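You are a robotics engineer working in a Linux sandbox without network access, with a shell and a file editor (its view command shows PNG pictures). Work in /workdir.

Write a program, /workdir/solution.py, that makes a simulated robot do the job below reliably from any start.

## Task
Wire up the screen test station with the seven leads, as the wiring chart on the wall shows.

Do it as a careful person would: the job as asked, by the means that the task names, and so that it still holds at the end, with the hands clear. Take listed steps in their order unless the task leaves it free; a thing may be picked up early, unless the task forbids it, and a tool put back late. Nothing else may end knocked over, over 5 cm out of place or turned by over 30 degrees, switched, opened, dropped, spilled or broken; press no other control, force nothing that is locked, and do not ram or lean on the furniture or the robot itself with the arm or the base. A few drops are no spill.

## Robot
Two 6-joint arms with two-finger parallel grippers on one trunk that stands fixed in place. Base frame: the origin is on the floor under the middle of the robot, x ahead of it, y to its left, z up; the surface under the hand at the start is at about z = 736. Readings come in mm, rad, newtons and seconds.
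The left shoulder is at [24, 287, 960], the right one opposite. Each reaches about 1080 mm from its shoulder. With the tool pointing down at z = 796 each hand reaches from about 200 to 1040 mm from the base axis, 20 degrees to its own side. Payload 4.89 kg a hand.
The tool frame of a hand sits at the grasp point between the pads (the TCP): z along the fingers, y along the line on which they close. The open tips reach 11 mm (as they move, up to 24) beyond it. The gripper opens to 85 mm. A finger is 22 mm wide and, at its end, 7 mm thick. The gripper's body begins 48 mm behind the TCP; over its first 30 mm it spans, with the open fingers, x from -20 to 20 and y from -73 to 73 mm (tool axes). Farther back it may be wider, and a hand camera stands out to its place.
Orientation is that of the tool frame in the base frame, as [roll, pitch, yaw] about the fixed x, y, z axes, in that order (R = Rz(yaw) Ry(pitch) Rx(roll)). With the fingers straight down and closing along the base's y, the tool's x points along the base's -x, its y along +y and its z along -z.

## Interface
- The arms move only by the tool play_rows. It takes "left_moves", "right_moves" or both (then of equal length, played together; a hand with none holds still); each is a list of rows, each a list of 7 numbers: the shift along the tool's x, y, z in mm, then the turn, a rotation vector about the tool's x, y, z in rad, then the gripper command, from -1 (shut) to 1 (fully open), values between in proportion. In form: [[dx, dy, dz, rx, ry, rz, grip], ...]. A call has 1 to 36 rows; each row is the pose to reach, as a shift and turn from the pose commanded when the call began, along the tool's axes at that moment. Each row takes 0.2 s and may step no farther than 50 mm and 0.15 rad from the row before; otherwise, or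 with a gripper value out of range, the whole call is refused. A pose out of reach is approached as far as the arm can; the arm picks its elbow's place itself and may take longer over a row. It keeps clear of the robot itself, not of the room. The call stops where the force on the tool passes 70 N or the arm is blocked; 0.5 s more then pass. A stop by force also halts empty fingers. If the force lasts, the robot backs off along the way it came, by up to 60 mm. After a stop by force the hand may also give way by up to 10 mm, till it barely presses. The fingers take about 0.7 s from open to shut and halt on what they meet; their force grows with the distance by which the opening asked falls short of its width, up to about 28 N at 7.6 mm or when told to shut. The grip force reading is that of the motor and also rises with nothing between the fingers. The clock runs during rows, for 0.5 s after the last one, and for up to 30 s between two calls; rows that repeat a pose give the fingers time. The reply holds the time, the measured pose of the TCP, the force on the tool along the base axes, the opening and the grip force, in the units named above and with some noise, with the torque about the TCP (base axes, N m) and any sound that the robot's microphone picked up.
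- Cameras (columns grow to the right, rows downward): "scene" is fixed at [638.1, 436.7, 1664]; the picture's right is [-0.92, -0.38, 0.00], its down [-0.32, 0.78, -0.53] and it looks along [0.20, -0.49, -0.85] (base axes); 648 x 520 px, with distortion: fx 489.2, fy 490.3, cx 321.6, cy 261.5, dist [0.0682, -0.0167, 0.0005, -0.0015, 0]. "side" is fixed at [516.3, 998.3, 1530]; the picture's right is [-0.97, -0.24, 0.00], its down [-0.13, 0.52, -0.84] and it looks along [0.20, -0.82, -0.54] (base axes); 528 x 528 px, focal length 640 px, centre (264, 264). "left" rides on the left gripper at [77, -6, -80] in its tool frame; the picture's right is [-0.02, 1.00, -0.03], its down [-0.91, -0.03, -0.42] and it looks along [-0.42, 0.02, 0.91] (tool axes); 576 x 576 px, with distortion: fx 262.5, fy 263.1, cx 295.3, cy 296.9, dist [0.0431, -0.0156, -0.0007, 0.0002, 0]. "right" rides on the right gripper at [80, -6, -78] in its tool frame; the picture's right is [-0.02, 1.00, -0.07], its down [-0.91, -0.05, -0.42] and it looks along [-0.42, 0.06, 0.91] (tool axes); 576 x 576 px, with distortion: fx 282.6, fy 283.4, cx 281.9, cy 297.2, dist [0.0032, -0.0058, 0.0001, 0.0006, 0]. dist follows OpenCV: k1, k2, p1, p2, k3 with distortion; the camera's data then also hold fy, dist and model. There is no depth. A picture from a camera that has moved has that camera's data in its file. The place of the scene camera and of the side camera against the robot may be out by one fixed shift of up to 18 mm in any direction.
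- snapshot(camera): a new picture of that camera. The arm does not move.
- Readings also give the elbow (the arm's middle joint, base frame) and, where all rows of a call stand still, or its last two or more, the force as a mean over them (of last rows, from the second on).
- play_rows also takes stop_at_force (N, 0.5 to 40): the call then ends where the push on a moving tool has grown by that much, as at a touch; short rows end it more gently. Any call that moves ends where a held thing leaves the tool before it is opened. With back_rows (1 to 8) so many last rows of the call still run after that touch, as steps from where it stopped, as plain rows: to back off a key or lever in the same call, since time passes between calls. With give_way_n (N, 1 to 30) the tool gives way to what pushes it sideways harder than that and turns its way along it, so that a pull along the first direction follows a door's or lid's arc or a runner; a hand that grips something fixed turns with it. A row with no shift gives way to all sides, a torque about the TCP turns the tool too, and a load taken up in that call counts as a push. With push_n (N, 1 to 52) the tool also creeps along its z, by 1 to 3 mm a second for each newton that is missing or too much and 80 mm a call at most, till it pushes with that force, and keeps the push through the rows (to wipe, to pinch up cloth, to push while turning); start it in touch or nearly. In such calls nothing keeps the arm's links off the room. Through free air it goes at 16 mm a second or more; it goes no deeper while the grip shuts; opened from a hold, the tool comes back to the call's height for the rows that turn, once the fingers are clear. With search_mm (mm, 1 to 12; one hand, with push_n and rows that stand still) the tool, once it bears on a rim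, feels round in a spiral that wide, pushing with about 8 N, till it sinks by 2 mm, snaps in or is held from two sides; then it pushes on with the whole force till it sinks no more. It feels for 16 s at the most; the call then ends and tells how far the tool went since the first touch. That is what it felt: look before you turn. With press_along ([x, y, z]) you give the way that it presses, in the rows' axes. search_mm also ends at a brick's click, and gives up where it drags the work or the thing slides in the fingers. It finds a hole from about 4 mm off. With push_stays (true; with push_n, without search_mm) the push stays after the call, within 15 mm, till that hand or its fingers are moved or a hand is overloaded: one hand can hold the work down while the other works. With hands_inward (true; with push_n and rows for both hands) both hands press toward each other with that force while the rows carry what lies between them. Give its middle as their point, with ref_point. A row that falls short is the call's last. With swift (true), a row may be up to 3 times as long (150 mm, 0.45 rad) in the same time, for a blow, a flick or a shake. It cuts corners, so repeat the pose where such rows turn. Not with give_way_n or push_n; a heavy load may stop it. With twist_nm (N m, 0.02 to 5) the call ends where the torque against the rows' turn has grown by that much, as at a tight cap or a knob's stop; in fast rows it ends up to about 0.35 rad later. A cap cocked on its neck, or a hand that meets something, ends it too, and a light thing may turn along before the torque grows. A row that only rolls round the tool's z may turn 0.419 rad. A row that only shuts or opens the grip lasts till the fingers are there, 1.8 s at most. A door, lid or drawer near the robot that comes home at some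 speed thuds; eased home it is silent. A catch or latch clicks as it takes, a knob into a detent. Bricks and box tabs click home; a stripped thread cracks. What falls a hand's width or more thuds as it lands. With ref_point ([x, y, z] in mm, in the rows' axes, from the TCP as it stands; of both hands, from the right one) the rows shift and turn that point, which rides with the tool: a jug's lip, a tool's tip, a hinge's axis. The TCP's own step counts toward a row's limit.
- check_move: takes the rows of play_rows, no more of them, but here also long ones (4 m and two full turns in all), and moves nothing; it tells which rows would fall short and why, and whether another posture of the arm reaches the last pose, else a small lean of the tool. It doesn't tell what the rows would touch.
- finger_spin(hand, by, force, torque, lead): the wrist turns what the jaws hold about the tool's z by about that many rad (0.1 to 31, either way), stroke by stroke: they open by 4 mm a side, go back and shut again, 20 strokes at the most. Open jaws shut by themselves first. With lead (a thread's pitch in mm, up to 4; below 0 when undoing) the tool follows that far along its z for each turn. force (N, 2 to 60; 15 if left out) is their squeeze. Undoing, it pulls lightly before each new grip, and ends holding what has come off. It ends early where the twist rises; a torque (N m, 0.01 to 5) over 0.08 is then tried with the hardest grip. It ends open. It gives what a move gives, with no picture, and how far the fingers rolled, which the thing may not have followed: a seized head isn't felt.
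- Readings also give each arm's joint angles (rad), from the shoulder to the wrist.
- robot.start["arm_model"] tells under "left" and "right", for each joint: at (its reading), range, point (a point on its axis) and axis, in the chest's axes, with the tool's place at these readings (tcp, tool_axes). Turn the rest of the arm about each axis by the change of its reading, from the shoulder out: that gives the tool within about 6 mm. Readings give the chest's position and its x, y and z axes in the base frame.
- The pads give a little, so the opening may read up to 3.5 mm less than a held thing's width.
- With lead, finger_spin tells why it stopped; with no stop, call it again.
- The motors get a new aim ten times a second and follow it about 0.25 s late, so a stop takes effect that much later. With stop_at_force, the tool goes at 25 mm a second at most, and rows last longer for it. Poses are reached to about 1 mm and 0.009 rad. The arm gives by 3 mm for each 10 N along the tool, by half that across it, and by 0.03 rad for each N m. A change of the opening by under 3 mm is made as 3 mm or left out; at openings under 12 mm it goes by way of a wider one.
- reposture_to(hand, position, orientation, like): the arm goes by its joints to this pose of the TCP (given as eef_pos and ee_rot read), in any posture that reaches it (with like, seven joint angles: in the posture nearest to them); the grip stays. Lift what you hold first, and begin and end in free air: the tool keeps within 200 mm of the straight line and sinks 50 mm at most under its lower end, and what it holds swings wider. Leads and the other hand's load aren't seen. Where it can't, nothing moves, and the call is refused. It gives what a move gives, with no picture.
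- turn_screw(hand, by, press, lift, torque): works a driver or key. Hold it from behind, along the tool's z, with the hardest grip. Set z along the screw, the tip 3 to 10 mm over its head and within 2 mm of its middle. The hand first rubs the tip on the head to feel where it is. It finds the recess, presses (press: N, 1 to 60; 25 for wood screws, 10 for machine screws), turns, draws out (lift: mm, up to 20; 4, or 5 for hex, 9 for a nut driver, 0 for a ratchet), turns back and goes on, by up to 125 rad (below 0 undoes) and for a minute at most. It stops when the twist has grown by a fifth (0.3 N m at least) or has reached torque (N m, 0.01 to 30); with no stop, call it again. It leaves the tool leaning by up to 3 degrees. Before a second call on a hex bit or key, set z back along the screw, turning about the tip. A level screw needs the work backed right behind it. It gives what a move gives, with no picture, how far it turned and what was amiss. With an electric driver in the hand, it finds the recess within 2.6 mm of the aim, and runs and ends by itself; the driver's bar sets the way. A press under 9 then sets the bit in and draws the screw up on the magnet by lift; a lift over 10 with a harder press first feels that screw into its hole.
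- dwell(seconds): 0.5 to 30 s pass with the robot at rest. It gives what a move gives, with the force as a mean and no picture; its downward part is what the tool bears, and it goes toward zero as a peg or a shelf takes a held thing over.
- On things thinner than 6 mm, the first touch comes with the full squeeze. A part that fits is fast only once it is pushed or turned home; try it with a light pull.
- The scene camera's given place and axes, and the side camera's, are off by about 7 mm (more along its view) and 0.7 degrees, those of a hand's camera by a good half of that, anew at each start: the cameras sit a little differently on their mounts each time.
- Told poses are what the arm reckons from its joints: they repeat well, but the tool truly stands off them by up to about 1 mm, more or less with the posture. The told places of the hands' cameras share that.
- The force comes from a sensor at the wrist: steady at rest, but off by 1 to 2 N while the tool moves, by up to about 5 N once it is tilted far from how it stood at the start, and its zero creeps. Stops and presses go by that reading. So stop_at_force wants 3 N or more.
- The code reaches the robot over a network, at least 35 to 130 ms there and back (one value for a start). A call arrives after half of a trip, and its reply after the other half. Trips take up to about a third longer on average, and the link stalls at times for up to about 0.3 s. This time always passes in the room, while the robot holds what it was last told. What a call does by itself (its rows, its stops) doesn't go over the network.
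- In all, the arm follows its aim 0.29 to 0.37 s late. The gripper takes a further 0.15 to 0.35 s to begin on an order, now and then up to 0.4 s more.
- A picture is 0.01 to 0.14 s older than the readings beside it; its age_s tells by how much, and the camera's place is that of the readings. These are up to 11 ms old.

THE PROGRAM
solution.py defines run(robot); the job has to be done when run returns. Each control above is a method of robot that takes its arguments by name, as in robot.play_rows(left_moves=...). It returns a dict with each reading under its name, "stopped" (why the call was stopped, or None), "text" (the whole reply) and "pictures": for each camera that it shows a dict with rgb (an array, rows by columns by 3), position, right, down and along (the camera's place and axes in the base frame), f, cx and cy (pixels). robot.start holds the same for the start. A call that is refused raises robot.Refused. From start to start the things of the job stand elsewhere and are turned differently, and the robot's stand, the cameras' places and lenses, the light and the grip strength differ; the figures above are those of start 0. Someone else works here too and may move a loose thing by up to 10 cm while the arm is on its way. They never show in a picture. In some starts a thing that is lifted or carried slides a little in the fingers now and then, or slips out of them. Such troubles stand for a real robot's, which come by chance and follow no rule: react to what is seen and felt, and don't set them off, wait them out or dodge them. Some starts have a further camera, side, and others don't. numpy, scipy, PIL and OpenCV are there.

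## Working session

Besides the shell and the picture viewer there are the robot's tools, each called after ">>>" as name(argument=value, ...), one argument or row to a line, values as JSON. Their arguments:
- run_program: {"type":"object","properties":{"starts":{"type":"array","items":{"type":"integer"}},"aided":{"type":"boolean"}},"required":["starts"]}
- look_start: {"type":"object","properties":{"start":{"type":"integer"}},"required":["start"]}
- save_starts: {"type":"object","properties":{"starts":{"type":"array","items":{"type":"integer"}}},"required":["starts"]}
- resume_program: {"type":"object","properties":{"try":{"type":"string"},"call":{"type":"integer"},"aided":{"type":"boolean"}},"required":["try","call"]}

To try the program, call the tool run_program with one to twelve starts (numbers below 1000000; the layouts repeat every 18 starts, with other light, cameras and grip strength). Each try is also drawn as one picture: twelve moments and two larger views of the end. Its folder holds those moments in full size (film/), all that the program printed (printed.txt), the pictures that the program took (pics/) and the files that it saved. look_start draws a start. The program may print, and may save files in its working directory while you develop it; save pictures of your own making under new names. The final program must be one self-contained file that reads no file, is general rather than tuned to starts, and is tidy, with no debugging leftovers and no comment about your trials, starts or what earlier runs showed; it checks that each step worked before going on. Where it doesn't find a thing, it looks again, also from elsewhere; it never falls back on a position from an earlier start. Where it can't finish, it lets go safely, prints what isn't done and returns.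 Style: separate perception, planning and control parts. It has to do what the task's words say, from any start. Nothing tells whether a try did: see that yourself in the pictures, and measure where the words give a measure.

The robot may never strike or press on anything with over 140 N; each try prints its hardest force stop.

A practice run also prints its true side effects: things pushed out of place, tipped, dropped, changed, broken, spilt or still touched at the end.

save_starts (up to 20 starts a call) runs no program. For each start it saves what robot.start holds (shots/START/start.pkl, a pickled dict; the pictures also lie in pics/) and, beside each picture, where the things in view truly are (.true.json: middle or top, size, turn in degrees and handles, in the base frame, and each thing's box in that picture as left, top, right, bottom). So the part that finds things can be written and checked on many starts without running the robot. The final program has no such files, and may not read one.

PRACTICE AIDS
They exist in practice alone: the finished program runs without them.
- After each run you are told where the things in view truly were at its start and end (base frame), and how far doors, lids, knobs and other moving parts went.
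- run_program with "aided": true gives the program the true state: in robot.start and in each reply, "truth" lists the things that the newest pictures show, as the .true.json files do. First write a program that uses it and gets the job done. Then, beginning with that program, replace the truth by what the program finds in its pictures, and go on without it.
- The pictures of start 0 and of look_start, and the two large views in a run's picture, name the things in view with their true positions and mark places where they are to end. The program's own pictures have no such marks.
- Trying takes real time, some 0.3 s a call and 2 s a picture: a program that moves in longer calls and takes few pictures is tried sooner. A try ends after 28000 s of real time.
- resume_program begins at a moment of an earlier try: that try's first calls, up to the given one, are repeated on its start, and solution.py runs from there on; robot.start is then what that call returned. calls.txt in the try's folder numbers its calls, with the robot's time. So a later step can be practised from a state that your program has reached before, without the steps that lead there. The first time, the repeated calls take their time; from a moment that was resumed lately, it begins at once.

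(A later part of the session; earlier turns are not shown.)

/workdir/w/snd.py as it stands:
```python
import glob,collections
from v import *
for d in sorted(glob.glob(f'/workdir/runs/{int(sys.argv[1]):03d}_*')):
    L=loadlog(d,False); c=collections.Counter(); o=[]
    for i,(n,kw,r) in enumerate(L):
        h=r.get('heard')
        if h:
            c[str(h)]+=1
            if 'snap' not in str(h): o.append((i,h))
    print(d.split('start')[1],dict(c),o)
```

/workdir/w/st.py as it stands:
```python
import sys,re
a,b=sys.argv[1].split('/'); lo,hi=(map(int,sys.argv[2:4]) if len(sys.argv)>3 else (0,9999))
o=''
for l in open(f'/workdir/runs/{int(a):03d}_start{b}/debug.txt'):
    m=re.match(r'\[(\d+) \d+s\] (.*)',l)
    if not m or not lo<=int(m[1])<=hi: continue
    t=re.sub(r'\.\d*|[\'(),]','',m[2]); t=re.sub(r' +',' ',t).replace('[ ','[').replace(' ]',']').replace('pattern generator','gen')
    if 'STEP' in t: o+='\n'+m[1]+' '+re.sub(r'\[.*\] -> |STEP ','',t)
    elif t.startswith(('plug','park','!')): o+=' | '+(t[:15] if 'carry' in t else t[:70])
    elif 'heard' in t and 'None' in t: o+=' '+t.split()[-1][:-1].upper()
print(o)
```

```bash
cd /workdir && cat src/60_job.py
```

```text
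# --------------------------------------------------------------------------------------
# The job
# --------------------------------------------------------------------------------------

PANELS_OF = {"left": ("driver A", "pattern generator"), "right": ("pattern generator", "driver B", "light meter")}
MOST_STEPS = 80
MOST_PRESSES = 3


class Job:
    def __init__(self, robot):
        readings = dict(robot.start)
        self.arms = {hand: Arm(robot, hand, readings) for hand in HANDS}
        self.station = None
        self.ends = None
        self.views = []

    def stand_clear(self, arm):
        arm.opening = 20.0
        arm.move([450.0, side_of(arm.hand) * 290.0, 1040.0], tool_frame())

    def measure_panels(self, arm):
        """Find the panels on a hand's side and measure them with its camera; None if that fails."""
        side, views = side_of(arm.hand), []
        for x, lean, least in ((620, 25, 3), (540, 30, 2), (690, 25, 0)):
            views += [arm.look_from(np.array([x, side * y, 990.0]), tool_frame(0, lean)) for y in (310, 170, 30)]
            panels = find_panels(views, PANELS_OF[arm.hand])
            if panels:
                outer = panels["driver A" if side > 0 else "light meter"].point(0)
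                inner = panels["pattern generator"].point(3 + side)
                views += [arm.look_from(*pose) for pose in panel_poses(arm.hand, outer, inner)]
                arm.rise(950.0)
                sightings = calibrate(views, panels)
                print("sightings", sightings)  #D
                if min(sightings) >= least and sum(sightings) >= 40:
                    return panels
                arm.mount[:] = 0.0
        return None

    def find_station(self):
        panels = {}
        for hand, arm in self.arms.items():
            panels[hand] = self.measure_panels(arm)
            self.stand_clear(arm)
        if all(panels.values()):
            self.station = Station(panels)

    def feel_table(self):
        points, room, _ = table_map(self.views, self.station)
        for hand, arm in self.arms.items():
            wish = self.station.point(-110, side_of(hand) * 150)
            score = 20 * np.minimum(room, 30) - np.linalg.norm(points - wish, axis=-1)
            height = feel_table(arm, np.append(points.reshape(-1, 3)[score.argmax(), :2], self.station.origin[2]))
            print("table", hand, height, self.station.origin[2])  #D
            if height is not None and abs(height - self.station.origin[2]) < 2.5:
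                self.station.table[hand] = height
            self.stand_clear(arm)

    def inspect(self, sockets):
        """Look closely at how the plugs sit in these sockets; one that has come out is a loose end again."""
        station = self.station
        for hand, arm in self.arms.items():
            own = [socket for socket in sockets if side_of(hand) * (station.lane(socket) + SOCKET_PITCH / 2) > 0]
            views = [arm.look_from(*pose) for pose in inspection_poses(station, hand, own)] if own else []
            for socket in own:
                socket.misfit = seating_error(station.seat(socket, hand), views)
                if not socket.done: print("! doubts", str(socket), round(socket.misfit, 1))  #D
                if np.isinf(socket.misfit):
                    socket.filled = False
                    self.ends.append(End(socket.lead, station.seat(socket)))

    def survey(self):
        """Look over the sockets and the table, from other places too while a loose end is missing.
        Once all plugs are in, each is inspected."""
        station = self.station
        for round_ in range(3):
            self.views = [arm.look_from(*pose) for arm in sorted(self.arms.values(), key=lambda arm: arm.position[2])
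                          for pose in survey_poses(station, arm.hand, round_)]
            if round_ == 0:
                self.inspect([socket for socket in station.sockets
                              if socket.filled and not (self.ends and looks_filled(station.seat(socket), self.views))])
            plugs = [plug for plug in find_loose_plugs(self.views, station, list(COLOURS))
                     if plug.quality > 0.62 - 0.06 * round_]
            if self.ends is None:
                self.ends = name_ends(plugs, self.views, station)
            track_ends(self.ends, plugs)
            print("FILLED", "".join(str(int(s.filled)) for s in station.sockets))  #D
            print("survey", len(plugs), " ".join("%s%s(%d,%d,%d|%d)" % (e.lead[0][0], e.lead[1][0], *station.local(e.plug.centre)[:2], e.plug.angles[0], 100 * e.plug.quality * e.seen) for e in self.ends), "extra", [(p.colour, station.local(p.centre)[:2], round(p.quality, 2)) for p in plugs if all(e.plug is not p for e in self.ends)])  #D
            if all(end.seen for end in self.ends):
                return

    def study(self, arm, end):
        """Look closely at a loose end; returns the views, its plug (or None) and the best grasp (or None)."""
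        station = self.station
        views = [arm.look_from(*pose) for pose in close_poses(station, arm.hand, end.plug)]
        plug, showing = measure_plug(end.plug, views, station)
        if plug is None:
            print("! no plug", end.lead)  #D
            return views, None, None
        if len(showing) < 3: print("! blocked view")  #D
        others = [other.plug for other in self.ends
                  if other.seen and other is not end and np.linalg.norm((other.plug.centre - plug.centre)[:2]) > 8]
        grasp = plan_grasp(plug, views, station, arm.hand, end, others)
        print("plug" if grasp else "! no grasp", station.local(plug.centre), plug.angles, round(plug.quality, 2), *(("hold", grasp.hold.along, grasp.firm, round(grasp.cost, 1), grasp.entry) if grasp else ()))  #D
        return showing, plug, grasp

    def follow_drift(self, arm, plug, grasp):
        """Keep the open fingers over a thing that the parted cords drag along. Returns the moved plug and
        grasp, and whether the thing lets itself be caught up with."""
        for round_ in range(3):
            hold = grasp.hold
            drift = find_drift(hold.marks, hold.heading, 0 if hold.on_cord else 16, plug.colour, arm.look())
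            moved = grasp.carried(*drift)
            print("drift", grasp.axes.T @ (moved.position - grasp.position), round(np.degrees(np.arcsin(drift[1][1, 0]))))  #D
            if (np.abs((moved.hold.marks - hold.marks) @ grasp.axes[:, :2] / [5, 1.8]).max() < 1
                    or hand_hits(self.station.obstacles(), moved.position, moved.axes, moved.opening)):
                break
            if round_ and abs((moved.position - grasp.position) @ grasp.axes[:, 1]) > 7:
                return plug, grasp, False
            plug, grasp = plug.carried(*drift), moved
            arm.move(grasp.position + grasp.entry[2] * grasp.axes[:, 2], grasp.axes, stride=5, stop_at_force=5)
        return plug, grasp, True

    def take(self, arm, end, views, plug, grasp):
        """Pick up a loose end; returns its plug in the tool's frame (or None) and whether it sits firmly."""
        end.overlaid = is_overlaid(plug, views) or grasp.entry is not None or not grasp.firm
        hover(arm, grasp)
        view = arm.look()
        if coverage(plug, [view]) < min(coverage(plug, views) - 0.3, 0.55):
            print("! moved", end.lead, coverage(plug, [view]))  #D
            return None, False
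        plug = settle_plug(plug, views + [view], self.station.table[arm.hand])
        planned, clear = grasp.position, grasp.entry is None or part_cords(arm, grasp)
        if clear and grasp.entry is not None:
            plug, grasp, clear = self.follow_drift(arm, plug, grasp)
        if not (clear and close_on(arm, grasp)):
            print("! missed", end.lead, grasp.hold.along, arm.width)  #D
            end.failed_holds.append(grasp.hold.along)
            end.drags += bool(np.linalg.norm(grasp.position - planned) > 7)
            return None, False
        held = plug.seen_from(arm.position, arm.axes)
        firm = grasp.firm and abs(arm.width - plug.size[0]) < 1.5
        print("held", held.centre, "width %.1f/%.1f" % (arm.width, plug.size[0]), firm)  #D
        if grasp.cost > 11 or firm != grasp.firm: print("! rough", end.lead, grasp.hold.along, round(grasp.cost, 1), arm.width)  #D
        if firm:
            pitch = np.degrees(np.arcsin(-held.axes[2, 0]))
            held = replace(held, centre=held.centre * [1, 0, 1], axes=tool_frame() @ frame(0, pitch))
        return held, firm

    def lift(self, arm, held, end):
        """Draw a held plug out from under what may lie over it, and raise it; returns whether that went well."""
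        station, plug = self.station, held.carried(arm.position, arm.axes)
        out = np.minimum(-35.0 * frame(plug.angles[0])[:, 0], [0, 35, 0]) * (end.overlaid and plug.axes[0, 0] > -0.4)
        end.overlaid = False
        if any(np.linalg.norm((seated.centre - plug.along(10))[:2]) < 45 for seated in station.seated()):
            out -= max(station.local(plug.tip + out)[0] + 50, 0) * station.axes[:, 0]
        ahead, _, height = station.local(plug.centre + out)
        up = out + arm.axes[:, 2] * (CARRY_HEIGHT - height) / arm.axes[2, 2]
        back = up - max(ahead + 60, 0) * station.axes[:, 0]
        return carry(arm, [(arm.position + shift, arm.axes) for shift in (3 * UP, out + 4 * UP, up, back)])

    def plug_in(self, arm, held, end, socket):
        """Bring a firmly held plug from the table into its socket; returns whether it is in."""
        seat = self.station.seat(socket, arm.hand)
        first = plug_in_hand(held, arm.look(), arm.position, arm.axes)
        held = replace(held, centre=held.along(beyond((first.centre - held.centre) @ held.axes[:, 0], 1.0)))
        position, axes = tool_pose(held, seat)
        before = -(held.size[2] + 5) * seat.axes[:, 0]
        over = (CARRY_HEIGHT - SOCKET_HEIGHT) * UP - 55 * seat.axes[:, 0]
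        way = [(position + shift, axes) for shift in (over, (over + before) / 2 * [1, 1, 0], before)]
        if held.centre[0] > 1.5: print("! too far forward", held.centre)  #D
        if held.centre[0] > 1.5 or not (self.lift(arm, held, end) and carry(arm, way)):
            return False
        view = arm.look()
        now = plug_in_hand(held, view, arm.position, arm.axes)
        print("inhand", first.tip - held.tip, round(first.quality, 2), now.tip - held.tip, round(now.quality, 2), arm.width)  #D
        slide = (now.centre - first.centre) @ held.axes[:, 0]
        if abs(slide) > 3.2: print("! slid", str(socket), now.tip - first.tip)  #D
        held = replace(held, centre=held.along(beyond(slide, 3.0)))
        if abs(slide) > 8 or cord_on_tip(held.carried(arm.position, arm.axes), view):
            return False
        arm.move(position + before, axes)
        if push_in(arm, held, seat):
            return True
        carry(arm, [(arm.position + before, arm.axes)])
        return False

    def put_down(self, arm, held, end, socket):
        """Lay a held plug where it can be taken well."""
        station = self.station
        others = [other.plug for other in self.ends if other.lead == end.lead and other is not end]
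        others += [station.seat(twin) for twin in station.sockets_of(end.lead) if twin.filled]
        plug, anchor = held.carried(arm.position, arm.axes), others[0].centre
        end.bad_places.append(end.plug.centre)
        position, axes = plan_put_down(station, self.views, arm.hand, held, plug, end, anchor, socket)
        end.bad_places.append(held.carried(position, axes).centre)
        over = np.append(position[:2], arm.position[2]), axes
        if carry(arm, [over]):
            end.failed_holds, end.drags = [], 0
            if plug.is_rolled and end.tippings:
                print("! twist", end.tippings)  #D
                carry(arm, [plan_twist(station, *over, end, anchor)])
                carry(arm, [over])
            end.tippings += plug.is_rolled
        if arm.holding:
            arm.shift((position[2] - arm.position[2]) * UP, stride=5, stop_at_force=4)

    def attempt(self, end, socket):
        """Plug one end in, or else lay it where the next attempt has it easier.
        An end that proves hard to take is left for a moment, since its mate may be easier."""
        station, obstacles = self.station, self.station.obstacles()
        arm = self.arms[best_hand(station, end.plug, socket)]
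        print("STEP", end.lead, station.local(end.plug.centre), "->", socket.device, arm.hand)  #D
        views, plug, grasp = self.study(arm, end)
        known, end.hardship = end.hardship, grasp.cost if grasp else 30.0
        if end.hardship > known + 4 and sum(other.seen and other.lead == end.lead for other in self.ends) > 1:
            print("deferred")  #D
            return
        end.tries, clicks = end.tries + 1, arm.clicks
        if grasp is None:
            return
        held, firm = self.take(arm, end, views, plug, grasp)
        if (firm and arm.hand in station.hands(socket) and stretch(arm.hand, station.seat(socket)) < 10
                and self.plug_in(arm, held, end, socket)):
            socket.filled, socket.misfit, socket.presses = True, 0.0, 0
            self.ends.remove(end)
        elif held:
            if arm.holding:
                self.lift(arm, held, end)
            if arm.holding:
                self.put_down(arm, held, end, socket)
            end.plug, end.hardship = held.carried(arm.position, arm.axes), 0.0
        let_go(arm, obstacles, station.origin[2] + TRAVEL_HEIGHT)
        socket.clicked = arm.clicks > clicks

    def press(self, socket):
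        """Push a plug home that is only part of the way in."""
        station = self.station
        arm = self.arms[best_hand(station, station.seat(socket), socket)]
        print("! STEP press", str(socket), arm.hand)  #D
        seat, clicks = station.seat(socket, arm.hand), arm.clicks
        socket.misfit, socket.presses = 0.0, socket.presses + 1
        plug = measure_stuck_plug(seat, [arm.look_from(*pose) for pose in close_poses(station, arm.hand, seat)])
        print("! stuck", seat.axes.T @ (plug.along(13.5) - seat.along(13.5)), plug.angles - seat.angles, round(plug.quality, 2))  #D
        grasp = grasp_behind(plug)
        hover(arm, grasp)
        if close_on(arm, grasp):
            press_home(arm, plug, seat, socket.clicked)
        let_go(arm, station.obstacles(but=socket), station.origin[2] + TRAVEL_HEIGHT)
        if arm.clicks > clicks:
            socket.clicked, socket.presses = True, 0

    def step(self):
        """Do the next thing that is due; returns False if nothing is."""
        stuck = [socket for socket in self.unfinished() if socket.filled and socket.presses < MOST_PRESSES]
        if stuck:
            self.press(stuck[0])
        elif any(end.seen for end in self.ends):
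            self.attempt(*next_step(self.station, self.ends))
        else:
            return False
        return True

    def unfinished(self):
        return [socket for socket in self.station.sockets if not socket.done]

    def work(self):
        for arm in self.arms.values():
            self.stand_clear(arm)
        self.find_station()
        if self.station is None:
            return
        print("EXACT", ({h: a.mount.tolist() for h, a in self.arms.items()}, {h: {n: (p.middle.tolist(), float(p.yaw), float(p.scale)) for n, p in P.items()} for h, P in self.station.panels.items()}))  #D
        self.survey()
        self.feel_table()
        for _ in range(MOST_STEPS):
            if not self.step():
                print("! steps", _)  #D
                return
            self.survey()

    def withdraw(self):
        """Lay down whatever is held, and take the hands away."""
        for arm in self.arms.values():
            if self.station is not None:
                if arm.holding:
                    arm.shift((self.station.origin[2] + 28 - arm.position[2]) * UP, stride=5, stop_at_force=4)
                let_go(arm, self.station.obstacles(), self.station.origin[2] + TRAVEL_HEIGHT)
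            self.stand_clear(arm)

    def report(self):
        if self.station is None:
            print("Not done: the station's sockets were not found, so no lead is plugged in.")
        elif self.unfinished():
            print("Not done:", "; ".join(map(str, self.unfinished())))
        else:
            print("All seven leads are plugged in as the chart shows.")


def run(robot):
    job = Job(robot)
    try:
        job.work()
    except robot.Refused as refusal:
        print("Stopped, because the robot refused a call:", refusal)
        job.withdraw()
    job.report()
```

```bash
cd /workdir && cat src/50_control.py
```

```text
# --------------------------------------------------------------------------------------
# Control
# --------------------------------------------------------------------------------------

PINCH_FORCE = 19.0      # N; the push that a plug takes without sliding in the fingers
PRESS_FORCE = 50.0      # N; the hardest push on a plug's back


class Arm:
    """One arm with its gripper and camera. readings is shared by both arms."""

    def __init__(self, robot, hand, readings):
        self.robot, self.hand, self.readings = robot, hand, readings
        self.opening = 85.0
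        self.mount = np.zeros(6)
        self.clicks = 0
        self.eye = self.axes.T @ (self.look().position - self.position)

    @property
    def position(self):
        return np.array(self.readings[self.hand + "_eef_pos"], float)

    @property
    def axes(self):
        return Rotation.from_euler("xyz", self.readings[self.hand + "_ee_rot"]).as_matrix()

    @property
    def force(self):
        return np.array(self.readings[self.hand + "_contact_force"], float)

    @property
    def width(self):
        return float(self.readings[self.hand + "_grip_width"])

    @property
    def holding(self):
        return self.opening == 0.0 and self.width > 1.5

    def look(self):
        picture = self.robot.snapshot(camera=self.hand)["pictures"][self.hand]
        return View(picture, self.mount, gripper_parts(self.position, self.axes, self.width))

    def play(self, steps, **options):
        """Play (shift, turn) steps in the tool's axes; returns why they stopped, or None."""
        grip = float(np.clip(self.opening / 42.5 - 1.0, -1.0, 1.0))
        rows = [[*map(float, shift), *map(float, turn), grip] for shift, turn in steps]
        reply = self.robot.play_rows(**{self.hand + "_moves": rows}, **options)
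        self.readings.update(reply)
        self.clicks += any(sound in str(reply.get("heard")) for sound in ("snap", "click"))
        if reply["stopped"] or "heard" in reply["text"]: print("   >>", reply["stopped"], self.force, reply.get("heard"))  #D
        return reply["stopped"]

    def follow(self, poses, stride=40.0, rest=1, **options):
        """Go through (position, axes) poses in straight lines, then rest for some rows."""
        origin, axes = self.position, self.axes
        path, here, turned = [], origin, axes
        for there, target in poses:
            turn = Rotation.from_matrix(turned.T @ target).as_rotvec()
            count = int(max(np.linalg.norm(there - here) / stride, np.linalg.norm(turn) / 0.12)) + 1
            path += [(here + share * (there - here), turned @ Rotation.from_rotvec(share * turn).as_matrix())
                     for share in np.arange(1, count + 1) / count]
            here, turned = there, target
        path += path[-1:] * rest
        for first in range(0, len(path), 36):
            part = path[first:first + 36]
            stopped = self.play([(axes.T @ (place - origin), Rotation.from_matrix(axes.T @ turned).as_rotvec())
                                 for place, turned in part], **options)
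            if stopped:
                return stopped
            origin, axes = part[-1]
        return None

    def move(self, position, axes, **options):
        return self.follow([(np.asarray(position, float), axes)], **options)

    def shift(self, offset, **options):
        return self.move(self.position + offset, self.axes, **options)

    def grip(self, opening):
        self.opening = opening
        return self.play([(np.zeros(3), np.zeros(3))] * 2)

    def rise(self, height, **options):
        """Draw the tool back along the fingers till the TCP is at least that high."""
        fingers = self.axes[:, 2]
        return self.shift(fingers * max(height - self.position[2], 0.0) / fingers[2], **options)

    def look_from(self, eye, axes):
        """A picture with the tool in these axes and the camera as near to eye as the arm reaches."""
        position = eye - axes @ self.eye
        outward = from_shoulder(self.hand, position, axes) * [1, 1, 0]
        self.move(position - max(overreach(self.hand, position, axes), 0) * outward / np.linalg.norm(outward), axes)
        return self.look()


def feel_table(arm, spot):
    """The table's height at a clear spot, by a light touch; None if it is not felt."""
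    arm.opening = 20.0
    axes, over = tool_frame(), spot + (fingertip_reach(arm.opening) + 4) * UP
    arm.move(over + 40 * UP, axes)
    height = None
    if not arm.move(over, axes, stride=5, stop_at_force=5):
        idle = arm.force
        for _ in range(8):
            arm.shift(-1.5 * UP)
            print("   touch", (arm.position[2] - lowest_fingertip(arm.axes, arm.width) - spot[2]).round(2), arm.force - idle)  #D
            if (arm.force - idle)[2] > 2.5:
                height = arm.position[2] - lowest_fingertip(arm.axes, arm.width)
                break
    arm.rise(spot[2] + TRAVEL_HEIGHT)
    return height


def hover(arm, grasp):
    """Bring the fingers over the place where they are to go down."""
    arm.opening, target = grasp.opening, grasp.position
    if grasp.entry is not None:
        arm.opening, target = 0.0, target + grasp.entry[1] * grasp.axes[:, 1]
    arm.follow([(target - back * grasp.axes[:, 2], grasp.axes) for back in (110, 56)], stride=30)


def part_cords(arm, grasp):
    """Come down at the entry, sweep aside what hangs over the thing to take, and open; False if that is stopped."""
    way = [(grasp.position + grasp.axes @ (grasp.entry * [1, share, 1]), grasp.axes) for share in (1, 1, 1, 0)]
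    if arm.follow(way, stride=5, stop_at_force=5):
        print("! parting stopped", arm.axes.T @ (arm.position - grasp.position), grasp.entry)  #D
        return False
    arm.grip(grasp.opening)
    print("parted", grasp.entry, arm.force)  #D
    return True


def close_on(arm, grasp):
    """Go down around a plug or its cord and pinch it; returns whether something is held."""
    arm.move(grasp.position, grasp.axes, stride=5, stop_at_force=5)
    print("down", arm.axes.T @ (arm.position - grasp.position), arm.force, "opening %.1f/%.1f" % (arm.width, grasp.opening))  #D
    if np.linalg.norm(grasp.position - arm.position) < 4.5:
        arm.grip(0.0)
    return arm.holding


def ease_off(arm):
    """Give way to whatever pulls on the hand."""
    for _ in range(4):
        if np.linalg.norm(arm.force) > 3:
            arm.shift(6 * arm.force / np.linalg.norm(arm.force), stop_at_force=5)


def carry(arm, poses):
    """Move a held lead gently, and ease off where it snags; returns whether it arrived."""
    if not arm.follow(poses, stride=15, stop_at_force=7):
        return arm.holding
    print("! carry stopped", arm.readings["stopped"][11:70], arm.force, arm.width)  #D
    ease_off(arm)
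    return False


def let_go(arm, obstacles, height):
    """Open, so widely that no springy cord stays in the fingers, and rise; shake off a cord that catches."""
    def open_to(widest):
        least = max(arm.width + 8 * arm.holding, 13.0)
        arm.grip(next((opening for opening in np.arange(widest, least, -4)
                       if not hand_hits(obstacles, arm.position, arm.axes, opening)), least))

    open_to(max(arm.width + 12, 26.0))
    for opening in (13.0, 45.0, 13.0, 60.0, 13.0):
        if not arm.rise(max(height - 45, arm.position[2] + 20), stride=15, stop_at_force=5):
            break
        print("! caught", arm.force, arm.position)  #D
        pull = arm.force * [1, 1, 0]
        ease_off(arm)
        arm.grip(13.0)
        open_to(opening)
        arm.shift(20 * pull / max(np.linalg.norm(pull), 1.0), stop_at_force=4)
    open_to(60.0)
    arm.rise(height, stride=15, stop_at_force=5)


def relax(arm, idle):
    """Take the load off a plug that is held in its socket; idle is the force reading without load."""
    for _ in range(7):
        load = arm.force - idle
        if np.linalg.norm(load) > 3.5:
            arm.shift(load * min(0.2, 6 / np.linalg.norm(load)), rest=0)


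def push_in(arm, held, seat):
    """Push a pinched plug along its socket till it clicks or the pinch takes no more; feel for the
    opening if it meets the rim. Returns whether the plug has gone in, if only part of the way."""
    idle, clicks, searches, extra = arm.force, arm.clicks, 2, 2
    for _ in range(50):
        error = seat.axes.T @ (seat.tip - held.carried(arm.position, arm.axes).tip)
        push, *sideways = seat.axes.T @ (idle - arm.force)
        clicked = arm.clicks > clicks
        inside = clicked or error[0] < held.size[2] - 2.5
        print("   push", -error, seat.axes.T @ (arm.force - idle), arm.width, clicked)  #D
        extra -= clicked
        if push > 11 and searches and not inside:
            searches -= 1
            arm.play([(np.zeros(3), np.zeros(3))] * 5, push_n=16, search_mm=5,
                     press_along=[float(part) for part in arm.axes.T @ seat.axes[:, 0]])
            print("searched", held.colour, [l for l in arm.readings["text"].splitlines() if "first touch" in l])  #D
        elif extra < 0 or push > PINCH_FORCE or error[0] < -1.5 or not arm.holding:
            break
        else:
            steer = -0.1 * beyond(sideways, 3.0)
            if error[0] > held.size[2] + 1.5 and push < 2:
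                steer = 0.6 * error[1:]
            arm.shift(seat.axes @ [1.5 if push < 14 else 1.0, *steer], rest=0)
    relax(arm, idle)
    print("   rest", seat.axes.T @ (held.carried(arm.position, arm.axes).tip - seat.tip), seat.axes.T @ (arm.force - idle))  #D
    if arm.clicks == clicks: print("! no click", held.colour, error, round(push))  #D
    return inside


def press_home(arm, plug, seat, clicked):
    """Straighten a plug that sticks in its socket, held just behind its body, and push on its back till it
    clicks. The hand is kept on the socket's axis, and rocks the plug if it jams. A plug that has clicked
    before and has only been nudged gets a lighter push."""
    held, idle, clicks = plug.seen_from(arm.position, arm.axes), arm.force, arm.clicks
    home, axes = tool_pose(held, seat)
    arm.move(home - plug.gap_to(seat) * seat.axes[:, 0], axes, stride=2, stop_at_force=12)
    most, aims = PRESS_FORCE, [(0, 0), (0, 1.5), (0, -1.5), (1.5, 0), (-1.5, 0), (0, 3), (0, -3)]
    if clicked and plug.gap_to(seat) < 2.5:
        most, aims = 0.6 * PRESS_FORCE, aims[:1]
    for _ in range(45):
        error, push = seat.axes.T @ (home - arm.position), (idle - arm.force) @ seat.axes[:, 0]
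        print("   push", -error, seat.axes.T @ (arm.force - idle), arm.width, arm.clicks > clicks)  #D
        if push > most:
            del aims[0]
        if arm.clicks > clicks or not aims or error[0] < -8 or not arm.holding:
            break
        arm.shift(seat.axes @ [1.5 * (push <= most), *0.8 * (error[1:] + aims[0])], rest=0)
    relax(arm, idle)
    print("   rest", seat.axes.T @ (arm.position - home), seat.axes.T @ (arm.force - idle))  #D
    print("! pressed", arm.clicks > clicks, -error, round(push), arm.width)  #D
```

```bash
cd /workdir/w && python3 st.py 29/40 | cut -c1-260
```

```text
110 blue A gen left | plug [-25 260 6] [3 0 0] 0 hold -3 True 0 None
168 blue A driver A left | plug [-90 291 6] [-5 0 0] 0 hold -3 True 0 None | ! no click blue [4 -0 0] 19
225 ! press blue lead A in the driver A left | ! stuck [-3 0 0] [0 0 -0] 0 | ! pressed True [-0 -0 -0] 13 6
283 red A driver A left | plug [-17 156 7] [-29 1 0] 0 hold -35 False 7 None
313 red A gen left | plug [-20 135 7] [-21 1 0] 0 hold -43 False 8 None
355 red A driver A left | plug [-17 156 7] [-29 0 0] 0 hold -35 False 7 None | park [-96 278 3] 37 60 4 -0
396 red A driver A left | plug [-99 284 10] [19 -14 0] 0 hold -3 True 0 None | ! no click red [3 -0 -0] 20
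464 ! press red lead A in the driver A left | ! stuck [-3 1 0] [0 -0 0] 0 | ! pressed True [1 -0 0] 17 6
523 red A gen left | plug [-13 144 7] [6 1 0] 0 hold -10 True 1 None | ! no click red [3 0 1] 20
593 ! press red lead A in the gen left | ! stuck [-4 -0 0] [0 4 0] 0 | ! pressed True [0 0 0] 16 6
654 yellow A driver A left | plug [-108 77 7] [4 5 17] 0 hold -27 False 13 [0 38 -7]
696 yellow A gen left | plug [-109 74 14] [-25 -9 27] 0 hold 13 False 24 [0 -20 -20]
738 yellow A driver A left | plug [-110 73 15] [22 0 4] 0 hold -51 False 14 [0 -38 -16] | ! rough yellow A -51 14 2 | park [-110 152 3] 38 59 0 -0
770 yellow A driver A left | plug [-109 156 7] [24 -4 1] 0 hold -3 True 0 None
815 yellow A gen left | plug [-105 81 6] [-17 1 1] 0 hold -3 True 0 [0 22 -11] | ! missed yellow A -3 21
844 yellow A gen left | plug [-92 49 6] [-26 1 -4] 0 hold -6 True 16 [0 20 -11] | ! rough yellow A -6 16 15
898 green meter light meter right | plug [-125 -255 7] [-4 0 0] 0 hold -3 True 0 None | ! no click green [3 0 0] 20
947 ! press green lead meter in the light meter right | ! stuck [-3 0 0] [0 3 0] 0 | ! pressed True [0 -0 0] 13 6
983 green meter gen right | plug [-201 -140 7] [53 0 0] 0 hold -3 True 0 None | ! no click green [4 0 0] 19
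1029 ! press green lead meter in the gen right | ! stuck [-4 0 0] [-0 2 0] 0 | ! pressed True [0 0 0] 17 6
1066 blue B driver B right | plug [-103 -45 7] [-48 0 -1] 0 hold -3 True 0 None
1111 blue B gen right | plug [-33 71 9] [26 -10 2] 0 hold -43 False 9 [0 -32 -17] | park [-90 -37 3] 37 68 -2 -0
1145 blue B gen right | plug [-58 -27 12] [34 0 55] 0 hold -3 False 6 None | park [-90 -87 3] 24 32 -10 -40
1174 blue B gen right | plug [-97 -77 16] [-5 -15 61] 0 hold -3 False 6 None | park [-178 -39 3] 25 35 0 -40 | ! twist 1
1205 blue B gen right | plug [-160 -63 22] [-101 -61 22] 0 hold -3 False 6 [0 20 -21] | park [-174 10 3] 36 36 91 -40 | ! twist 2
1244 blue B gen right | plug [-176 -9 18] [-44 -35 56] 0 hold -3 False 6 [0 20 -22] | park [-116 -31 3] 28 32 20 -40 | ! twist 3
1278 blue B gen right | plug [-132 -40 11] [-22 -0 -40] 0 hold 5 False 7 None | park [-228 -39 3] 68 74 0 40 | ! twist 4
1309 red B driver B right | plug [-53 -179 7] [44 1 0] 0 hold -3 True 0 None | ! carry stopped | park [-90 -259 3] 41 42 0 -0
1341 red B gen right | plug [-118 -126 8] [75 -0 0] 0 hold -3 True 4 [0 34 -13]
1359 red B driver B right | plug [-82 -227 7] [25 0 0] 0 hold -3 True 0 [0 20 -12] | ! carry stopped | ! carry stopped | park [-134 -213 3] 24 28 0 -0 | ! carry stopped | ! caught [4 2 0] [676 -245 790]
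1400 red B gen right | plug [-121 -129 7] [64 0 0] 0 hold -3 True 1 [0 -34 -12] | ! carry stopped | park [-134 6 3] 23 45 0 -0 | ! carry stopped
1437 red B gen right | plug [-100 -66 8] [43 -1 0] 0 hold -3 True 0 None | ! no click red [4 0 -0] 21
1483 ! press red lead B in the gen right | ! stuck [-4 -0 1] [0 -0 0] 0 | ! pressed True [2 -0 1] 26 7
1522 red B driver B right | plug [-85 -252 7] [-21 0 0] 0 hold -3 True 0 [0 -20 -12]
1573 yellow B gen right | plug [-201 -333 6] [16 1 0] 0 hold -3 True 0 None | ! no click yellow [4 0 -0] 19
1620 ! press yellow lead B in the gen right | ! stuck [-4 0 1] [-1 0 0] 0 | ! pressed True [-0 0 0] 14 6
1655 yellow B driver B right | plug [-172 -349 6] [-84 -0 1] 0 hold -3 True 0 None
1701 blue B gen right | plug [-144 -54 9] [4 -1 15] 0 hold 5 False 8 [0 -8 -16] | park [-242 -87 3] 34 37 0 -0 | ! carry stopped | ! caught [4 -0 0] [608 -76 818]
1739 blue B gen right | plug [-193 -31 11] [-45 -9 13] 0 hold -6 True 1 [0 -24 -16] | ! cord on tip 9 | ! no click blue [3 -0 3] 19 | ! doubts yellow lead A in the driver A 0 | ! doubts yellow lead A in the gen 0 | ! doubts red lead B in the gen 0 | ! doubts b
1821 ! press yellow lead A in the driver A left | ! stuck [-0 -0 0] [4 1 0] 0 | ! pressed False [2 -0 -0] 31 7
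1861 ! press yellow lead A in the gen left | ! stuck [-0 0 1] [-2 2 0] 0 | ! pressed False [4 -0 0] 30 7
1901 ! press red lead B in the gen right | ! stuck [-0 -0 0] [0 2 0] 0 | ! pressed False [0 -0 -0] 30 6
1938 ! press blue lead B in the driver B right | ! stuck [-1 0 0] [-4 3 0] 0 | ! pressed False [3 -0 -0] 30 7
1976 blue B gen right | plug [-49 -33 10] [-13 1 32] 0 hold 5 False 7 [0 -20 -18] | park [-110 -25 3] 24 36 0 -40 | ! carry stopped
2010 blue B gen right | plug [-95 -32 10] [10 3 27] 0 hold 13 False 8 None | park [-158 -39 3] 29 41 0 -0 | ! carry stopped | ! caught [3 -1 0] [658 -57 803]
2045 blue B gen right | plug [-119 -50 8] [10 3 11] 0 hold -3 True 3 [0 -14 -16] | ! carry stopped | ! carry stopped | park [-152 10 3] 31 39 0 0 | ! carry stopped | ! caught [5 -0 0] [645 -61 790]
2091 blue B gen right | plug [-133 -46 9] [-2 1 18] 0 hold 13 False 8 None | ! carry stopped | park [-208 -39 3] 50 53 0 -0 | ! carry stopped | ! caught [4 -0 1] [650 -62 786]
2127 blue B gen right | plug [-140 -49 9] [-1 4 26] 0 hold 13 False 8 None | ! carry stopped | park [-100 -127 3] 22 28 0 -0 | ! carry stopped
2158 blue B gen right | plug [-116 -89 13] [-2 14 13] 0 hold -123 False 10 [0 20 -19] | ! carry stopped | park [-194 -87 3] 23 29 0 -0 | ! carry stopped
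2192 blue B gen right | plug [-115 -77 11] [22 -10 11] 0 hold -123 False 10 [0 20 -18] | ! carry stopped | park [-144 6 3] 23 28 0 -0 | ! carry stopped
2226 blue B gen right | plug [-115 -76 10] [22 -3 14] 0 hold -99 False 10 [0 -26 -7] | ! carry stopped | park [-204 -37 3] 37 37 0 -0 | ! carry stopped
2260 blue B gen right | plug [-103 -45 13] [64 -28 8] 0 hold -3 True 0 [0 -20 -19] | ! no click blue [9 0 1] 22 | park [-88 30 3] 21 34 0 -0
2316 blue B gen right | plug [-50 -43 17] [-150 12 3] 0 hold 13 False 8 [0 20 -14] | ! missed blue B 13 26
2345 blue B gen right | plug [-36 -70 19] [173 18 3] 0 hold 13 False 45 [0 18 -14] | ! missed blue B 13 26
2373 blue B gen right | ! blocked view | plug [-80 -111 20] [150 40 -13] 0 hold -91 False 9 None | park [-166 -69 3] 24 28 -50 40 | ! carry stopped
2403 blue B gen right | plug [-81 -108 28] [99 44 -41] 0 hold -107 False 11 None | ! rough blue B -107 11 2 | park [-158 -17 3] 24 70 -50 40 | ! carry stopped
2433 blue B gen right | ! blocked view | plug [-88 -104 21] [124 54 -55] 0 hold 13 False 32 [0 0 -14] | ! missed blue B 13 1
2462 blue B gen right | plug [-108 -103 15] [-113 -31 0] 0 hold -131 False 11 None | ! rough blue B -131 11 2 | park [-138 28 3] 31 51 88 0 | ! carry stopped | ! doubts yellow lead A in the driver A inf | ! doubts yellow lead A in the gen inf
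2502 yellow A driver A left | plug [-163 77 6] [115 2 3] 0 hold -3 False 6 [0 20 -12]
2520 yellow A gen left | plug [-16 6 7] [57 0 16] 0 hold -59 False 9 [0 -32 -18]
2538 yellow A driver A left | plug [-163 78 6] [115 2 2] 0 hold -3 False 6 [0 20 -12] | park [-110 160 3] 25 50 -51 -0
2570 yellow A driver A left | plug [-125 155 8] [91 -10 1] 0 hold -3 True 0 None
2616 yellow A gen left | plug [-18 8 10] [49 -5 35] 0 hold -43 False 24 [0 30 -21] | ! parting stopped [-0 18 -21] [0 30 -21] | ! missed yellow A -43 0
2641 yellow A gen left | plug [-17 6 12] [50 -15 31] 0 hold -51 False 34 [0 30 -19] | ! missed yellow A -51 15
2669 yellow A gen left | plug [-17 4 12] [51 -14 27] 0 hold -51 False 46 [0 24 -26] | ! missed yellow A -51 14
2697 yellow A gen left | plug [-17 5 12] [51 -14 27] 0 hold -51 False 54 [0 24 -26] | ! missed yellow A -51 15
2730 yellow A gen left | plug [-18 3 10] [50 -7 21] 0 hold -27 False 32 [0 -12 -25] | ! missed yellow A -27 14
2758 yellow A gen left | plug [-18 3 9] [49 -7 22] 0 hold -35 False 24 [0 -12 -26] | ! missed yellow A -35 15
2788 yellow A gen left | plug [-21 -4 11] [5 -17 18] 0 hold -35 False 54 [0 24 -22] | ! missed yellow A -35 14
2820 yellow A gen left | plug [-22 -16 10] [-1 -8 23] 0 hold -27 False 48 [0 34 -24] | ! parting stopped [-0 21 -24] [0 34 -24] | ! missed yellow A -27 0
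2845 yellow A gen left | plug [-22 -33 12] [-6 -18 19] 0 hold -35 False 31 None | ! rough yellow A -35 31 3 | park [-126 8 3] 24 40 0 -0
2874 yellow A gen left | plug [-130 -31 11] [-85 -19 0] 0 hold -131 False 23 [0 26 -20] | ! rough yellow A -131 23 2 | park [-174 -5 3] 39 43 60 0 | ! carry stopped
2908 yellow A gen left | plug [-126 -2 9] [-23 -14 0] 0 hold -10 True 10 [0 -36 -13] | ! missed yellow A -10 21
2941 yellow A gen left | plug [-115 -29 10] [-53 -0 -7] 0 hold -75 False 23 [0 -20 -16] | ! rough yellow A -75 23 1 | park [-188 42 3] 36 37 19 0 | ! carry stopped
2976 yellow A gen left | plug [-142 -16 6] [-61 -1 -0] 0 hold -91 False 22 None | ! rough yellow A -91 22 3 | ! carry stopped | park [-174 -55 3] 38 39 37 0 | ! carry stopped
3007 blue B gen right | plug [-84 -67 8] [14 0 9] 0 hold 5 False 21 None | ! missed blue B 5 27
3032 yellow A gen left | plug [-150 -16 7] [-63 -3 -0] 0 hold -6 True 23 [0 -20 -12] | ! rough yellow A -6 23 15
3080 blue B gen right | plug [-85 -66 9] [19 0 15] 0 hold 13 False 20 None | ! rough blue B 13 20 19 | ! carry stopped | park [-204 -37 3] 72 74 0 -0 | ! carry stopped
3111 blue B gen right | plug [-100 -84 10] [-5 -2 16] 0 hold -3 False 19 None | ! rough blue B -3 19 21 | ! carry stopped | park [-158 -69 3] 25 28 0 -0 | ! carry stopped
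3142 blue B gen right | plug [-101 -90 11] [-13 -6 15] 0 hold -59 False 10 None | park [-162 -15 3] 27 27 0 -0 | ! doubts blue lead B in the driver B inf
```

```bash
cd /workdir/w && python3 snd.py 29; cat ../src/35_station.py
```

```text
34 {'snap': 14} []
35 {'snap': 14} []
40 {'snap': 15, 'thud': 1, 'pop, pop': 1, 'pop': 1} [(2305, 'thud'), (2483, 'pop, pop'), (3153, 'pop')]
41 {'snap': 14} []
42 {'snap': 14} []
43 {'snap': 14} []
45 {'snap': 14} []
46 {'snap': 15, 'pop': 1} [(1944, 'pop')]
47 {'snap': 14, 'thud': 1} [(423, 'thud')]
48 {'snap': 14} []
62 {'snap': 14} []
67 {'snap': 14} []


# --------------------------------------------------------------------------------------
# Perception: the station and what lies before it
# --------------------------------------------------------------------------------------

SOCKET_HEIGHT = 38.8
DEVICE_HEIGHT = 82.0


@dataclass(eq=False)
class Socket:
    device: str
    index: int
    lead: tuple
    filled: bool = False
    clicked: bool = False
    misfit: float = 0.0
    presses: int = 0

    def __str__(self):
        return f"{self.lead[0]} lead {self.lead[1]} in the {self.device}"

    @property
    def done(self):
        """Whether its plug has clicked and is still home. Each press since then outweighs some of what is seen."""
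        return self.filled and self.clicked and self.misfit < min(0.5 + 0.5 * self.presses, 1.5)


@dataclass(eq=False)
class End:
    """A loose end of a lead: where its plug was last known to be, and how it has fared."""
    lead: tuple
    plug: Plug
    seen: bool = False
    overlaid: bool = False
    tries: int = 0
    hardship: float = 0.0
    drags: int = 0
    tippings: int = 0
    failed_holds: list = field(default_factory=list)
    bad_places: list = field(default_factory=list)


class Station:
    """The row of devices. panels and table hold what each hand has measured for itself.

    Its own frame lies on the table under the generator's middle socket, x into the devices.
    """

    def __init__(self, panels):
        generator = panels["left"]["pattern generator"]
        self.panels, self.scale = panels, generator.scale
        self.yaw, self.axes = generator.yaw, frame(generator.yaw)
        self.origin = generator.middle - SOCKET_HEIGHT * UP
        self.table = dict.fromkeys(HANDS, self.origin[2])
        self.sockets = [Socket(device, *entry) for device, row in CHART.items() for entry in enumerate(row)]
        self.left_end, self.right_end = self.lane(self.sockets[0]), self.lane(self.sockets[-1])

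    def point(self, ahead, left, up=0.0):
        return self.origin + self.axes @ [ahead, left, up]

    def local(self, points):
        return (points - self.origin) @ self.axes

    def hands(self, socket):
        return [hand for hand in HANDS if socket.device in self.panels[hand]]

    def seat(self, socket, hand=None):
        """The pose of a plug that is home in the socket."""
        panel = self.panels[hand or self.hands(socket)[0]][socket.device]
        axes = frame(panel.yaw)
        return Plug(socket.lead[0], panel.point(socket.index) - self.scale * BODY_LENGTH / 2 * axes[:, 0],
                    axes, self.scale)

    def lane(self, socket):
        """How far to the left a socket lies."""
        return self.local(self.seat(socket).centre)[1]

    def sockets_of(self, lead):
        return [socket for socket in self.sockets if socket.lead == lead]

    def seated(self, but=None):
        return [self.seat(socket) for socket in self.sockets if socket.filled and socket is not but]

    def obstacles(self, but=None):
        """Points on the devices' fronts and tops, and on the plugs in all sockets but the one named."""
        row = self.axes[:, 1], np.arange(self.right_end - 45, self.left_end + 50, 6.0)
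        front = lattice(self.origin, *row, UP, np.arange(DEVICE_HEIGHT, 0, -8.0))
        top = lattice(self.point(0, 0, DEVICE_HEIGHT + 10), *row, self.axes[:, 0], np.arange(20, 140, 15.0))
        plugs = [lattice(plug.centre, plug.axes[:, 0], np.arange(-13.5, 14, 5), plug.axes[:, 1],
                         plug.size[0] * span(0.5, 0.5)) for plug in self.seated(but)]
        tails = [plug.along(-distance) for plug in self.seated(but) for distance in (18, 23)]
        return np.vstack([part.reshape(-1, 3) for part in (front, top, *plugs, *tails)])


def nearest_views(views, point, count):
    return sorted(views, key=lambda view: np.linalg.norm(view.position - point))[:count]


def looks_filled(seat, views):
    """Whether views from afar show a plug in or near its seat."""
    views = nearest_views(views, seat.centre, 2)
    plug = fit_plug(seat, views, [6, 1.5, 0.3, 1, 3, 10, 1e-3], (2.0, 0.0))
    return abs(plug.gap_to(seat)) < 5 and coverage(plug, views) > 0.7


def measure_stuck_plug(seat, views):
    """The pose of a plug that sticks in its socket, part of the way in and maybe askew."""
    guesses = [replace(seat, centre=seat.along(BODY_LENGTH / 2) - (BODY_LENGTH / 2 + 4) * axes[:, 0], axes=axes)
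               for axes in (seat.axes @ frame(yaw, pitch) for pitch in (0, 10, 20) for yaw in (0, -10, 10))]
    return fit_plug(max(guesses, key=lambda guess: coverage(guess, views)), views, [3, 1.5, 1.5, 1e-3, 6, 6, 1e-3],
                    (2.0, 0.0))


def seating_error(seat, views):
    """How far a plug is from home, a tilt included, by the nearest close views; infinite if it is not there."""
    views = nearest_views(views, seat.centre, 3)
    plug = measure_stuck_plug(seat, views)
    tilt = np.linalg.norm((plug.angles - seat.angles)[:2])
    print("seat", seat.colour, "%.1f" % plug.gap_to(seat), plug.angles - seat.angles, "q %.2f c %.2f" % (plug.quality, coverage(plug, views)))  #D
    return plug.gap_to(seat) + 0.1 * beyond(tilt, 5.0) if coverage(plug, views) > 0.65 else np.inf


def find_loose_plugs(views, station, colours):
    """The plugs that lie before the station, as if they lay flat on the table; best first."""
    found = []
    for view in views:
        points = lattice([*view.position[:2], station.origin[2] + 7], [1, 0, 0], np.arange(-70, 290.0),
                         [0, 1, 0], span(290))
        for plug in spot_plugs(view, points, colours, station.seated()):
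            ahead, left, _ = station.local(plug.centre)
            if ahead < 25 and station.right_end - 260 < left < station.left_end + 230:
                slant = np.linalg.norm((plug.centre - view.position)[:2])
                found.append(replace(plug, quality=plug.quality - slant / 5000))
    return distinct(found)


def name_ends(plugs, views, station):
    """Pair the plugs by their cords, and give each lead to the nearest sockets of its colour."""
    ends = [End(socket.lead, station.seat(socket)) for socket in station.sockets]
    for colour in COLOURS:
        own = [end for end in ends if end.lead[0] == colour]
        found = [plug for plug in plugs if plug.colour == colour][:len(own)]
        links = np.array([cord_links(plug, found, views) for plug in found])
        print(colour, [(station.local(p.centre)[:2], round(p.quality, 2)) for p in found], (100 * links).astype(int).tolist())  #D

        def cost(choice):
            way = sum(np.linalg.norm(end.plug.centre - plug.centre) for end, plug in zip(choice, found))
            return way / 1000 + sum(min(links[i, j], links[j, i]) - 0.7
                                    for i, j in itertools.combinations(range(len(found)), 2)
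                                    if choice[i].lead == choice[j].lead)

        for end, plug in zip(min(itertools.permutations(own, len(found)), key=cost), found):
            for other in own:
                if other.lead == end.lead and not other.seen:
                    other.plug = plug
            end.seen = True
    return ends


def track_ends(ends, plugs):
    """Match newly found plugs to the ends, so that as few as possible have moved."""
    for colour in COLOURS:
        own = [end for end in ends if end.lead[0] == colour]
        found = [plug for plug in plugs if plug.colour == colour]
        costs = [[np.log1p(np.linalg.norm((plug.centre - end.plug.centre)[:2]) / 15) - 10 * plug.quality
                  - 0.1 * end.seen for plug in found] for end in own]
        pairs = dict(zip(*optimize.linear_sum_assignment(np.reshape(costs, (len(own), len(found))))))
        for at, end in enumerate(own):
            end.seen = at in pairs
            if end.seen:
                end.plug = found[pairs[at]]


def raise_plug(flat, sight, views, station):
    """The full pose of a plug that was spotted along a line of sight, as if it lay flat."""
    fits = []
    for roll in (0,) if flat.is_round else (0, -35, 35, -75, 75):
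        guesses = [replace(flat, centre=flat.centre + sight * rise / sight[2], axes=flat.axes @ frame(0, pitch, roll),
                           scale=station.scale, quality=-(rise + abs(pitch)) / 2000)
                   for rise in np.arange(-1.5, 48, 3) for pitch in (0, -20, 20, -40, 40)]
        guess = max(guesses, key=lambda guess: coverage(guess, views) + guess.quality)
        fits.append(fit_plug(guess, views, [3, 3, 3, 15, 10, 10, 0.002], (2.0, 0.0)))
        if fits[0].quality > 0.85 and station.local(fits[0].centre)[2] < 7.5:
            break
    print("guess", len(views), [(round(station.local(f.centre)[2], 1), round(f.angles[2]), round(f.quality, 2)) for f in fits])  #D
    return max(fits, key=lambda fit: fit.quality + 0.01 * (fit is fits[0]))


def measure_plug(rough, views, station):
    """A plug's full pose, from a close view on each side and one from above; None if it is not there.
    Also returns the views that show it: one from the side may be blocked."""
    def miss(plug):
        return np.linalg.norm(plug.centre - rough.centre)

    points = lattice(rough.centre, [1, 0, 0], span(70), [0, 1, 0], span(70))
    spotted = [(plug.quality - miss(plug) / 60 + 0.2 * (view is views[-1]), plug, view) for view in views
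               for plug in distinct(spot_plugs(view, points, [rough.colour], station.seated())) if miss(plug) < 45]
    if not spotted:
        return None, views
    _, flat, view = max(spotted, key=lambda entry: entry[0])
    fits = []
    for some in (views, views[1:], views[::2]):
        fits.append((raise_plug(flat, view.position - flat.centre, some, station), some))
        if fits[0][0].quality > 0.72:
            break
    return max(fits, key=lambda fit: fit[0].quality + 0.15 * len(fit[1]))


def settle_plug(plug, views, table):
    """Refine a plug's pose, and lay it on the table if it lies flat as far as the views tell."""
    plug = fit_plug(plug, views, [3, 3, 3, 15, 10, 10, 0.002], (0.0,))
    yaw, pitch, roll = plug.angles
    lying = table + plug.size[1] / 2
    print("settle", plug.colour, "dz %.2f" % (plug.centre[2] - lying), plug.angles, round(plug.scale, 3), round(plug.quality, 2))  #D
    if abs(pitch) > 3.5 or abs(roll) > 15 or plug.centre[2] > lying + 1.2:
        return plug
    flat = replace(plug, centre=np.append(plug.centre[:2], lying), axes=frame(yaw))
    return fit_plug(flat, views, [3, 3, 1e-3, 1e-3, 1e-3, 10, 1e-3], (0.0,))


def table_map(views, station):
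    """Places on the table before the sockets, and how far each lies from anything on or over the table,
    and from what lies on it."""
    cell = 2.0
    points = lattice(station.point(0, 0, 3), station.axes[:, 0], np.arange(-460, -20, cell),
                     station.axes[:, 1], np.arange(station.right_end - 100, station.left_end + 60, cell))
    busy = np.max([view.sample(view.busy * view.clear, points) for view in views], axis=0) > 0.5
    bare = np.max([view.sample((1 - view.busy) * view.clear, points) for view in views], axis=0) > 0.8
    return points, *(cell * cv2.distanceTransform(np.uint8(np.pad(free[1:-1, 1:-1], 1)), cv2.DIST_L2, 5)
                     for free in (~busy, ~busy | bare))


def plug_in_hand(held, view, position, axes):
    """Where the hand's own camera sees a held plug, in the tool's frame."""
    seen = fit_plug(held.carried(position, axes), [view], [4, 1, 0.05, 0.05, 0.05, 2, 1e-3])
    return seen.seen_from(position, axes)


def cord_on_tip(plug, view):
    """Whether the hand's own camera sees a cord lie across the front of a plug that is held before a panel."""
    alongs = np.arange(6, 25.0)
    points = lattice(plug.centre + plug.size[1] / 2 * UP, plug.axes[:, 0], alongs, plug.axes[:, 1], span(4))
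    own, coloured, chroma = (view.sample(image, points)
                             for image in (view.masks[plug.colour], view.coloured, view.chroma))
    cord = (coloured - own * (alongs < 19)[:, None] > 0.5) & (chroma > 0.15)
    if cord.sum() > 3: print("! cord on tip", cord.sum())  #D
    return cord.sum() > 15
```

```bash
cd /workdir/w && python3 r.py m 29/40 1060 1310 r && cp o.png o1.png; python3 r.py m 29/40 1655 2130 r && cp o.png o2.png; cat r.py | head -80
```

```text
import sys,re; sys.path.insert(0,'/workdir/w')
from v import *
import sol
from sol import *
array=np.array
class Run:
    def __init__(s,d):
        if not d.startswith('runs'): a,b=d.split('/'); d=f'/workdir/runs/{int(a):03d}_start{b}'
        s.d=d; s.L=loadlog(d,False); s.lines=[(int(m[1]),m[2]) for l in open(d+'/debug.txt') if (m:=re.match(r'\[(\d+) \d+s\] (.*)',l))]
        ex=[t for n,t in s.lines if t.startswith('EXACT')]
        if ex:
            M,P=eval(ex[0][6:]); s.M={h:array(m) for h,m in M.items()}; P={h:{n:Panel(n,array(m),y,k) for n,(m,y,k) in p.items()} for h,p in P.items()}
        else:
            s.M={};P={}
            for h,t in zip(HANDS,[t for n,t in s.lines if t.startswith('calib')]):
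                m=re.search(r'\[([^\]]*)\] ([\d.]+) (\[.*)',t); s.M[h]=array(m[1].split(),float)
                P[h]={n:Panel(n,c,y,float(m[2])) for n,(c,y) in zip(PANELS_OF[h],eval(m[3]))}
        s.st=Station(P)
        for n,t in s.lines:
            if t.startswith('table') and 'None' not in t: s.st.table[t.split()[1]]=float(t.split()[2])
        s.snaps=[i for i,(n,kw,r) in enumerate(s.L) if n=='snapshot']
    def view(s,i): return mkview(s.L,i,s.M)
    def before(s,i,n): return [k for k in s.snaps if k<=i][-n:]
    def at(s,i):
        f=[t for n,t in s.lines if n<=i and t.startswith('FILLED')]
        if f:
            for k,c in zip(s.st.sockets,f[-1].split()[1]): k.filled=c=='1'
        return s.st
    def find(s,pre): return [(n,t) for n,t in s.lines if t.startswith(pre)]
    def mosaic(s,i,cell=2.,n=6,v=(470,-530),u=(50,-520)):
        st=s.st; P=lattice(st.origin+12*UP,st.axes[:,0],np.arange(u[0],u[1],-cell),st.axes[:,1],np.arange(v[0],v[1],-cell))
        best=np.full(P.shape[:2],1e9); out=np.zeros(P.shape)
        for k in s.before(i,n):
            w=s.view(k); c=np.linalg.norm((P-w.position-[70,0,0])[...,:2],axis=-1)+1000*(w.sample(w.clear,P)<.99)+(w.position[2]-st.origin[2])*2
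            m=c<best; out[m]=w.sample(cv2.GaussianBlur(w.rgb,(0,0),cell*.3),P)[m]; best[m]=c[m]
        return out*190
if __name__=='__main__':
    R=Run(sys.argv[2])
    if sys.argv[1]=='m':
        S=[n for n,t in R.lines if t.startswith(('STEP','! STEP'))]+[R.find('survey')[-1][0]]
        if len(sys.argv)>3: S=[n for n in S if int(sys.argv[3])<=n<=int(sys.argv[4])]
        cols=5 if len(S)>20 else 4 if len(S)>9 else 3 if len(S)>4 else 2
        if len(sys.argv)>5:
            v={'l':(420,-80),'r':(60,-440)}[sys.argv[5]]; cols=6 if len(S)>15 else 5 if len(S)>8 else 4
            grid([R.mosaic(n,cols*.3,v=v,u=(30,-370)) for n in S],cols,'/workdir/w/o.png',S)
        else: grid([R.mosaic(n,cols*.53) for n in S],cols,'/workdir/w/o.png',S)
    if sys.argv[1]=='p':
        S=[k for k in R.snaps if int(sys.argv[3])<=k<=int(sys.argv[4])]
        grid([pic(R.L,k)['rgb'][::-1,::-1] for k in S],min(3,len(S)),'/workdir/w/o.png',S)
    if sys.argv[1]=='i':
        S=[R.before(int(a),1)[0] for a in sys.argv[3:]]
        grid([pic(R.L,k)['rgb'][::-1,::-1] for k in S],min(3,len(S)),'/workdir/w/o.png',S)
```

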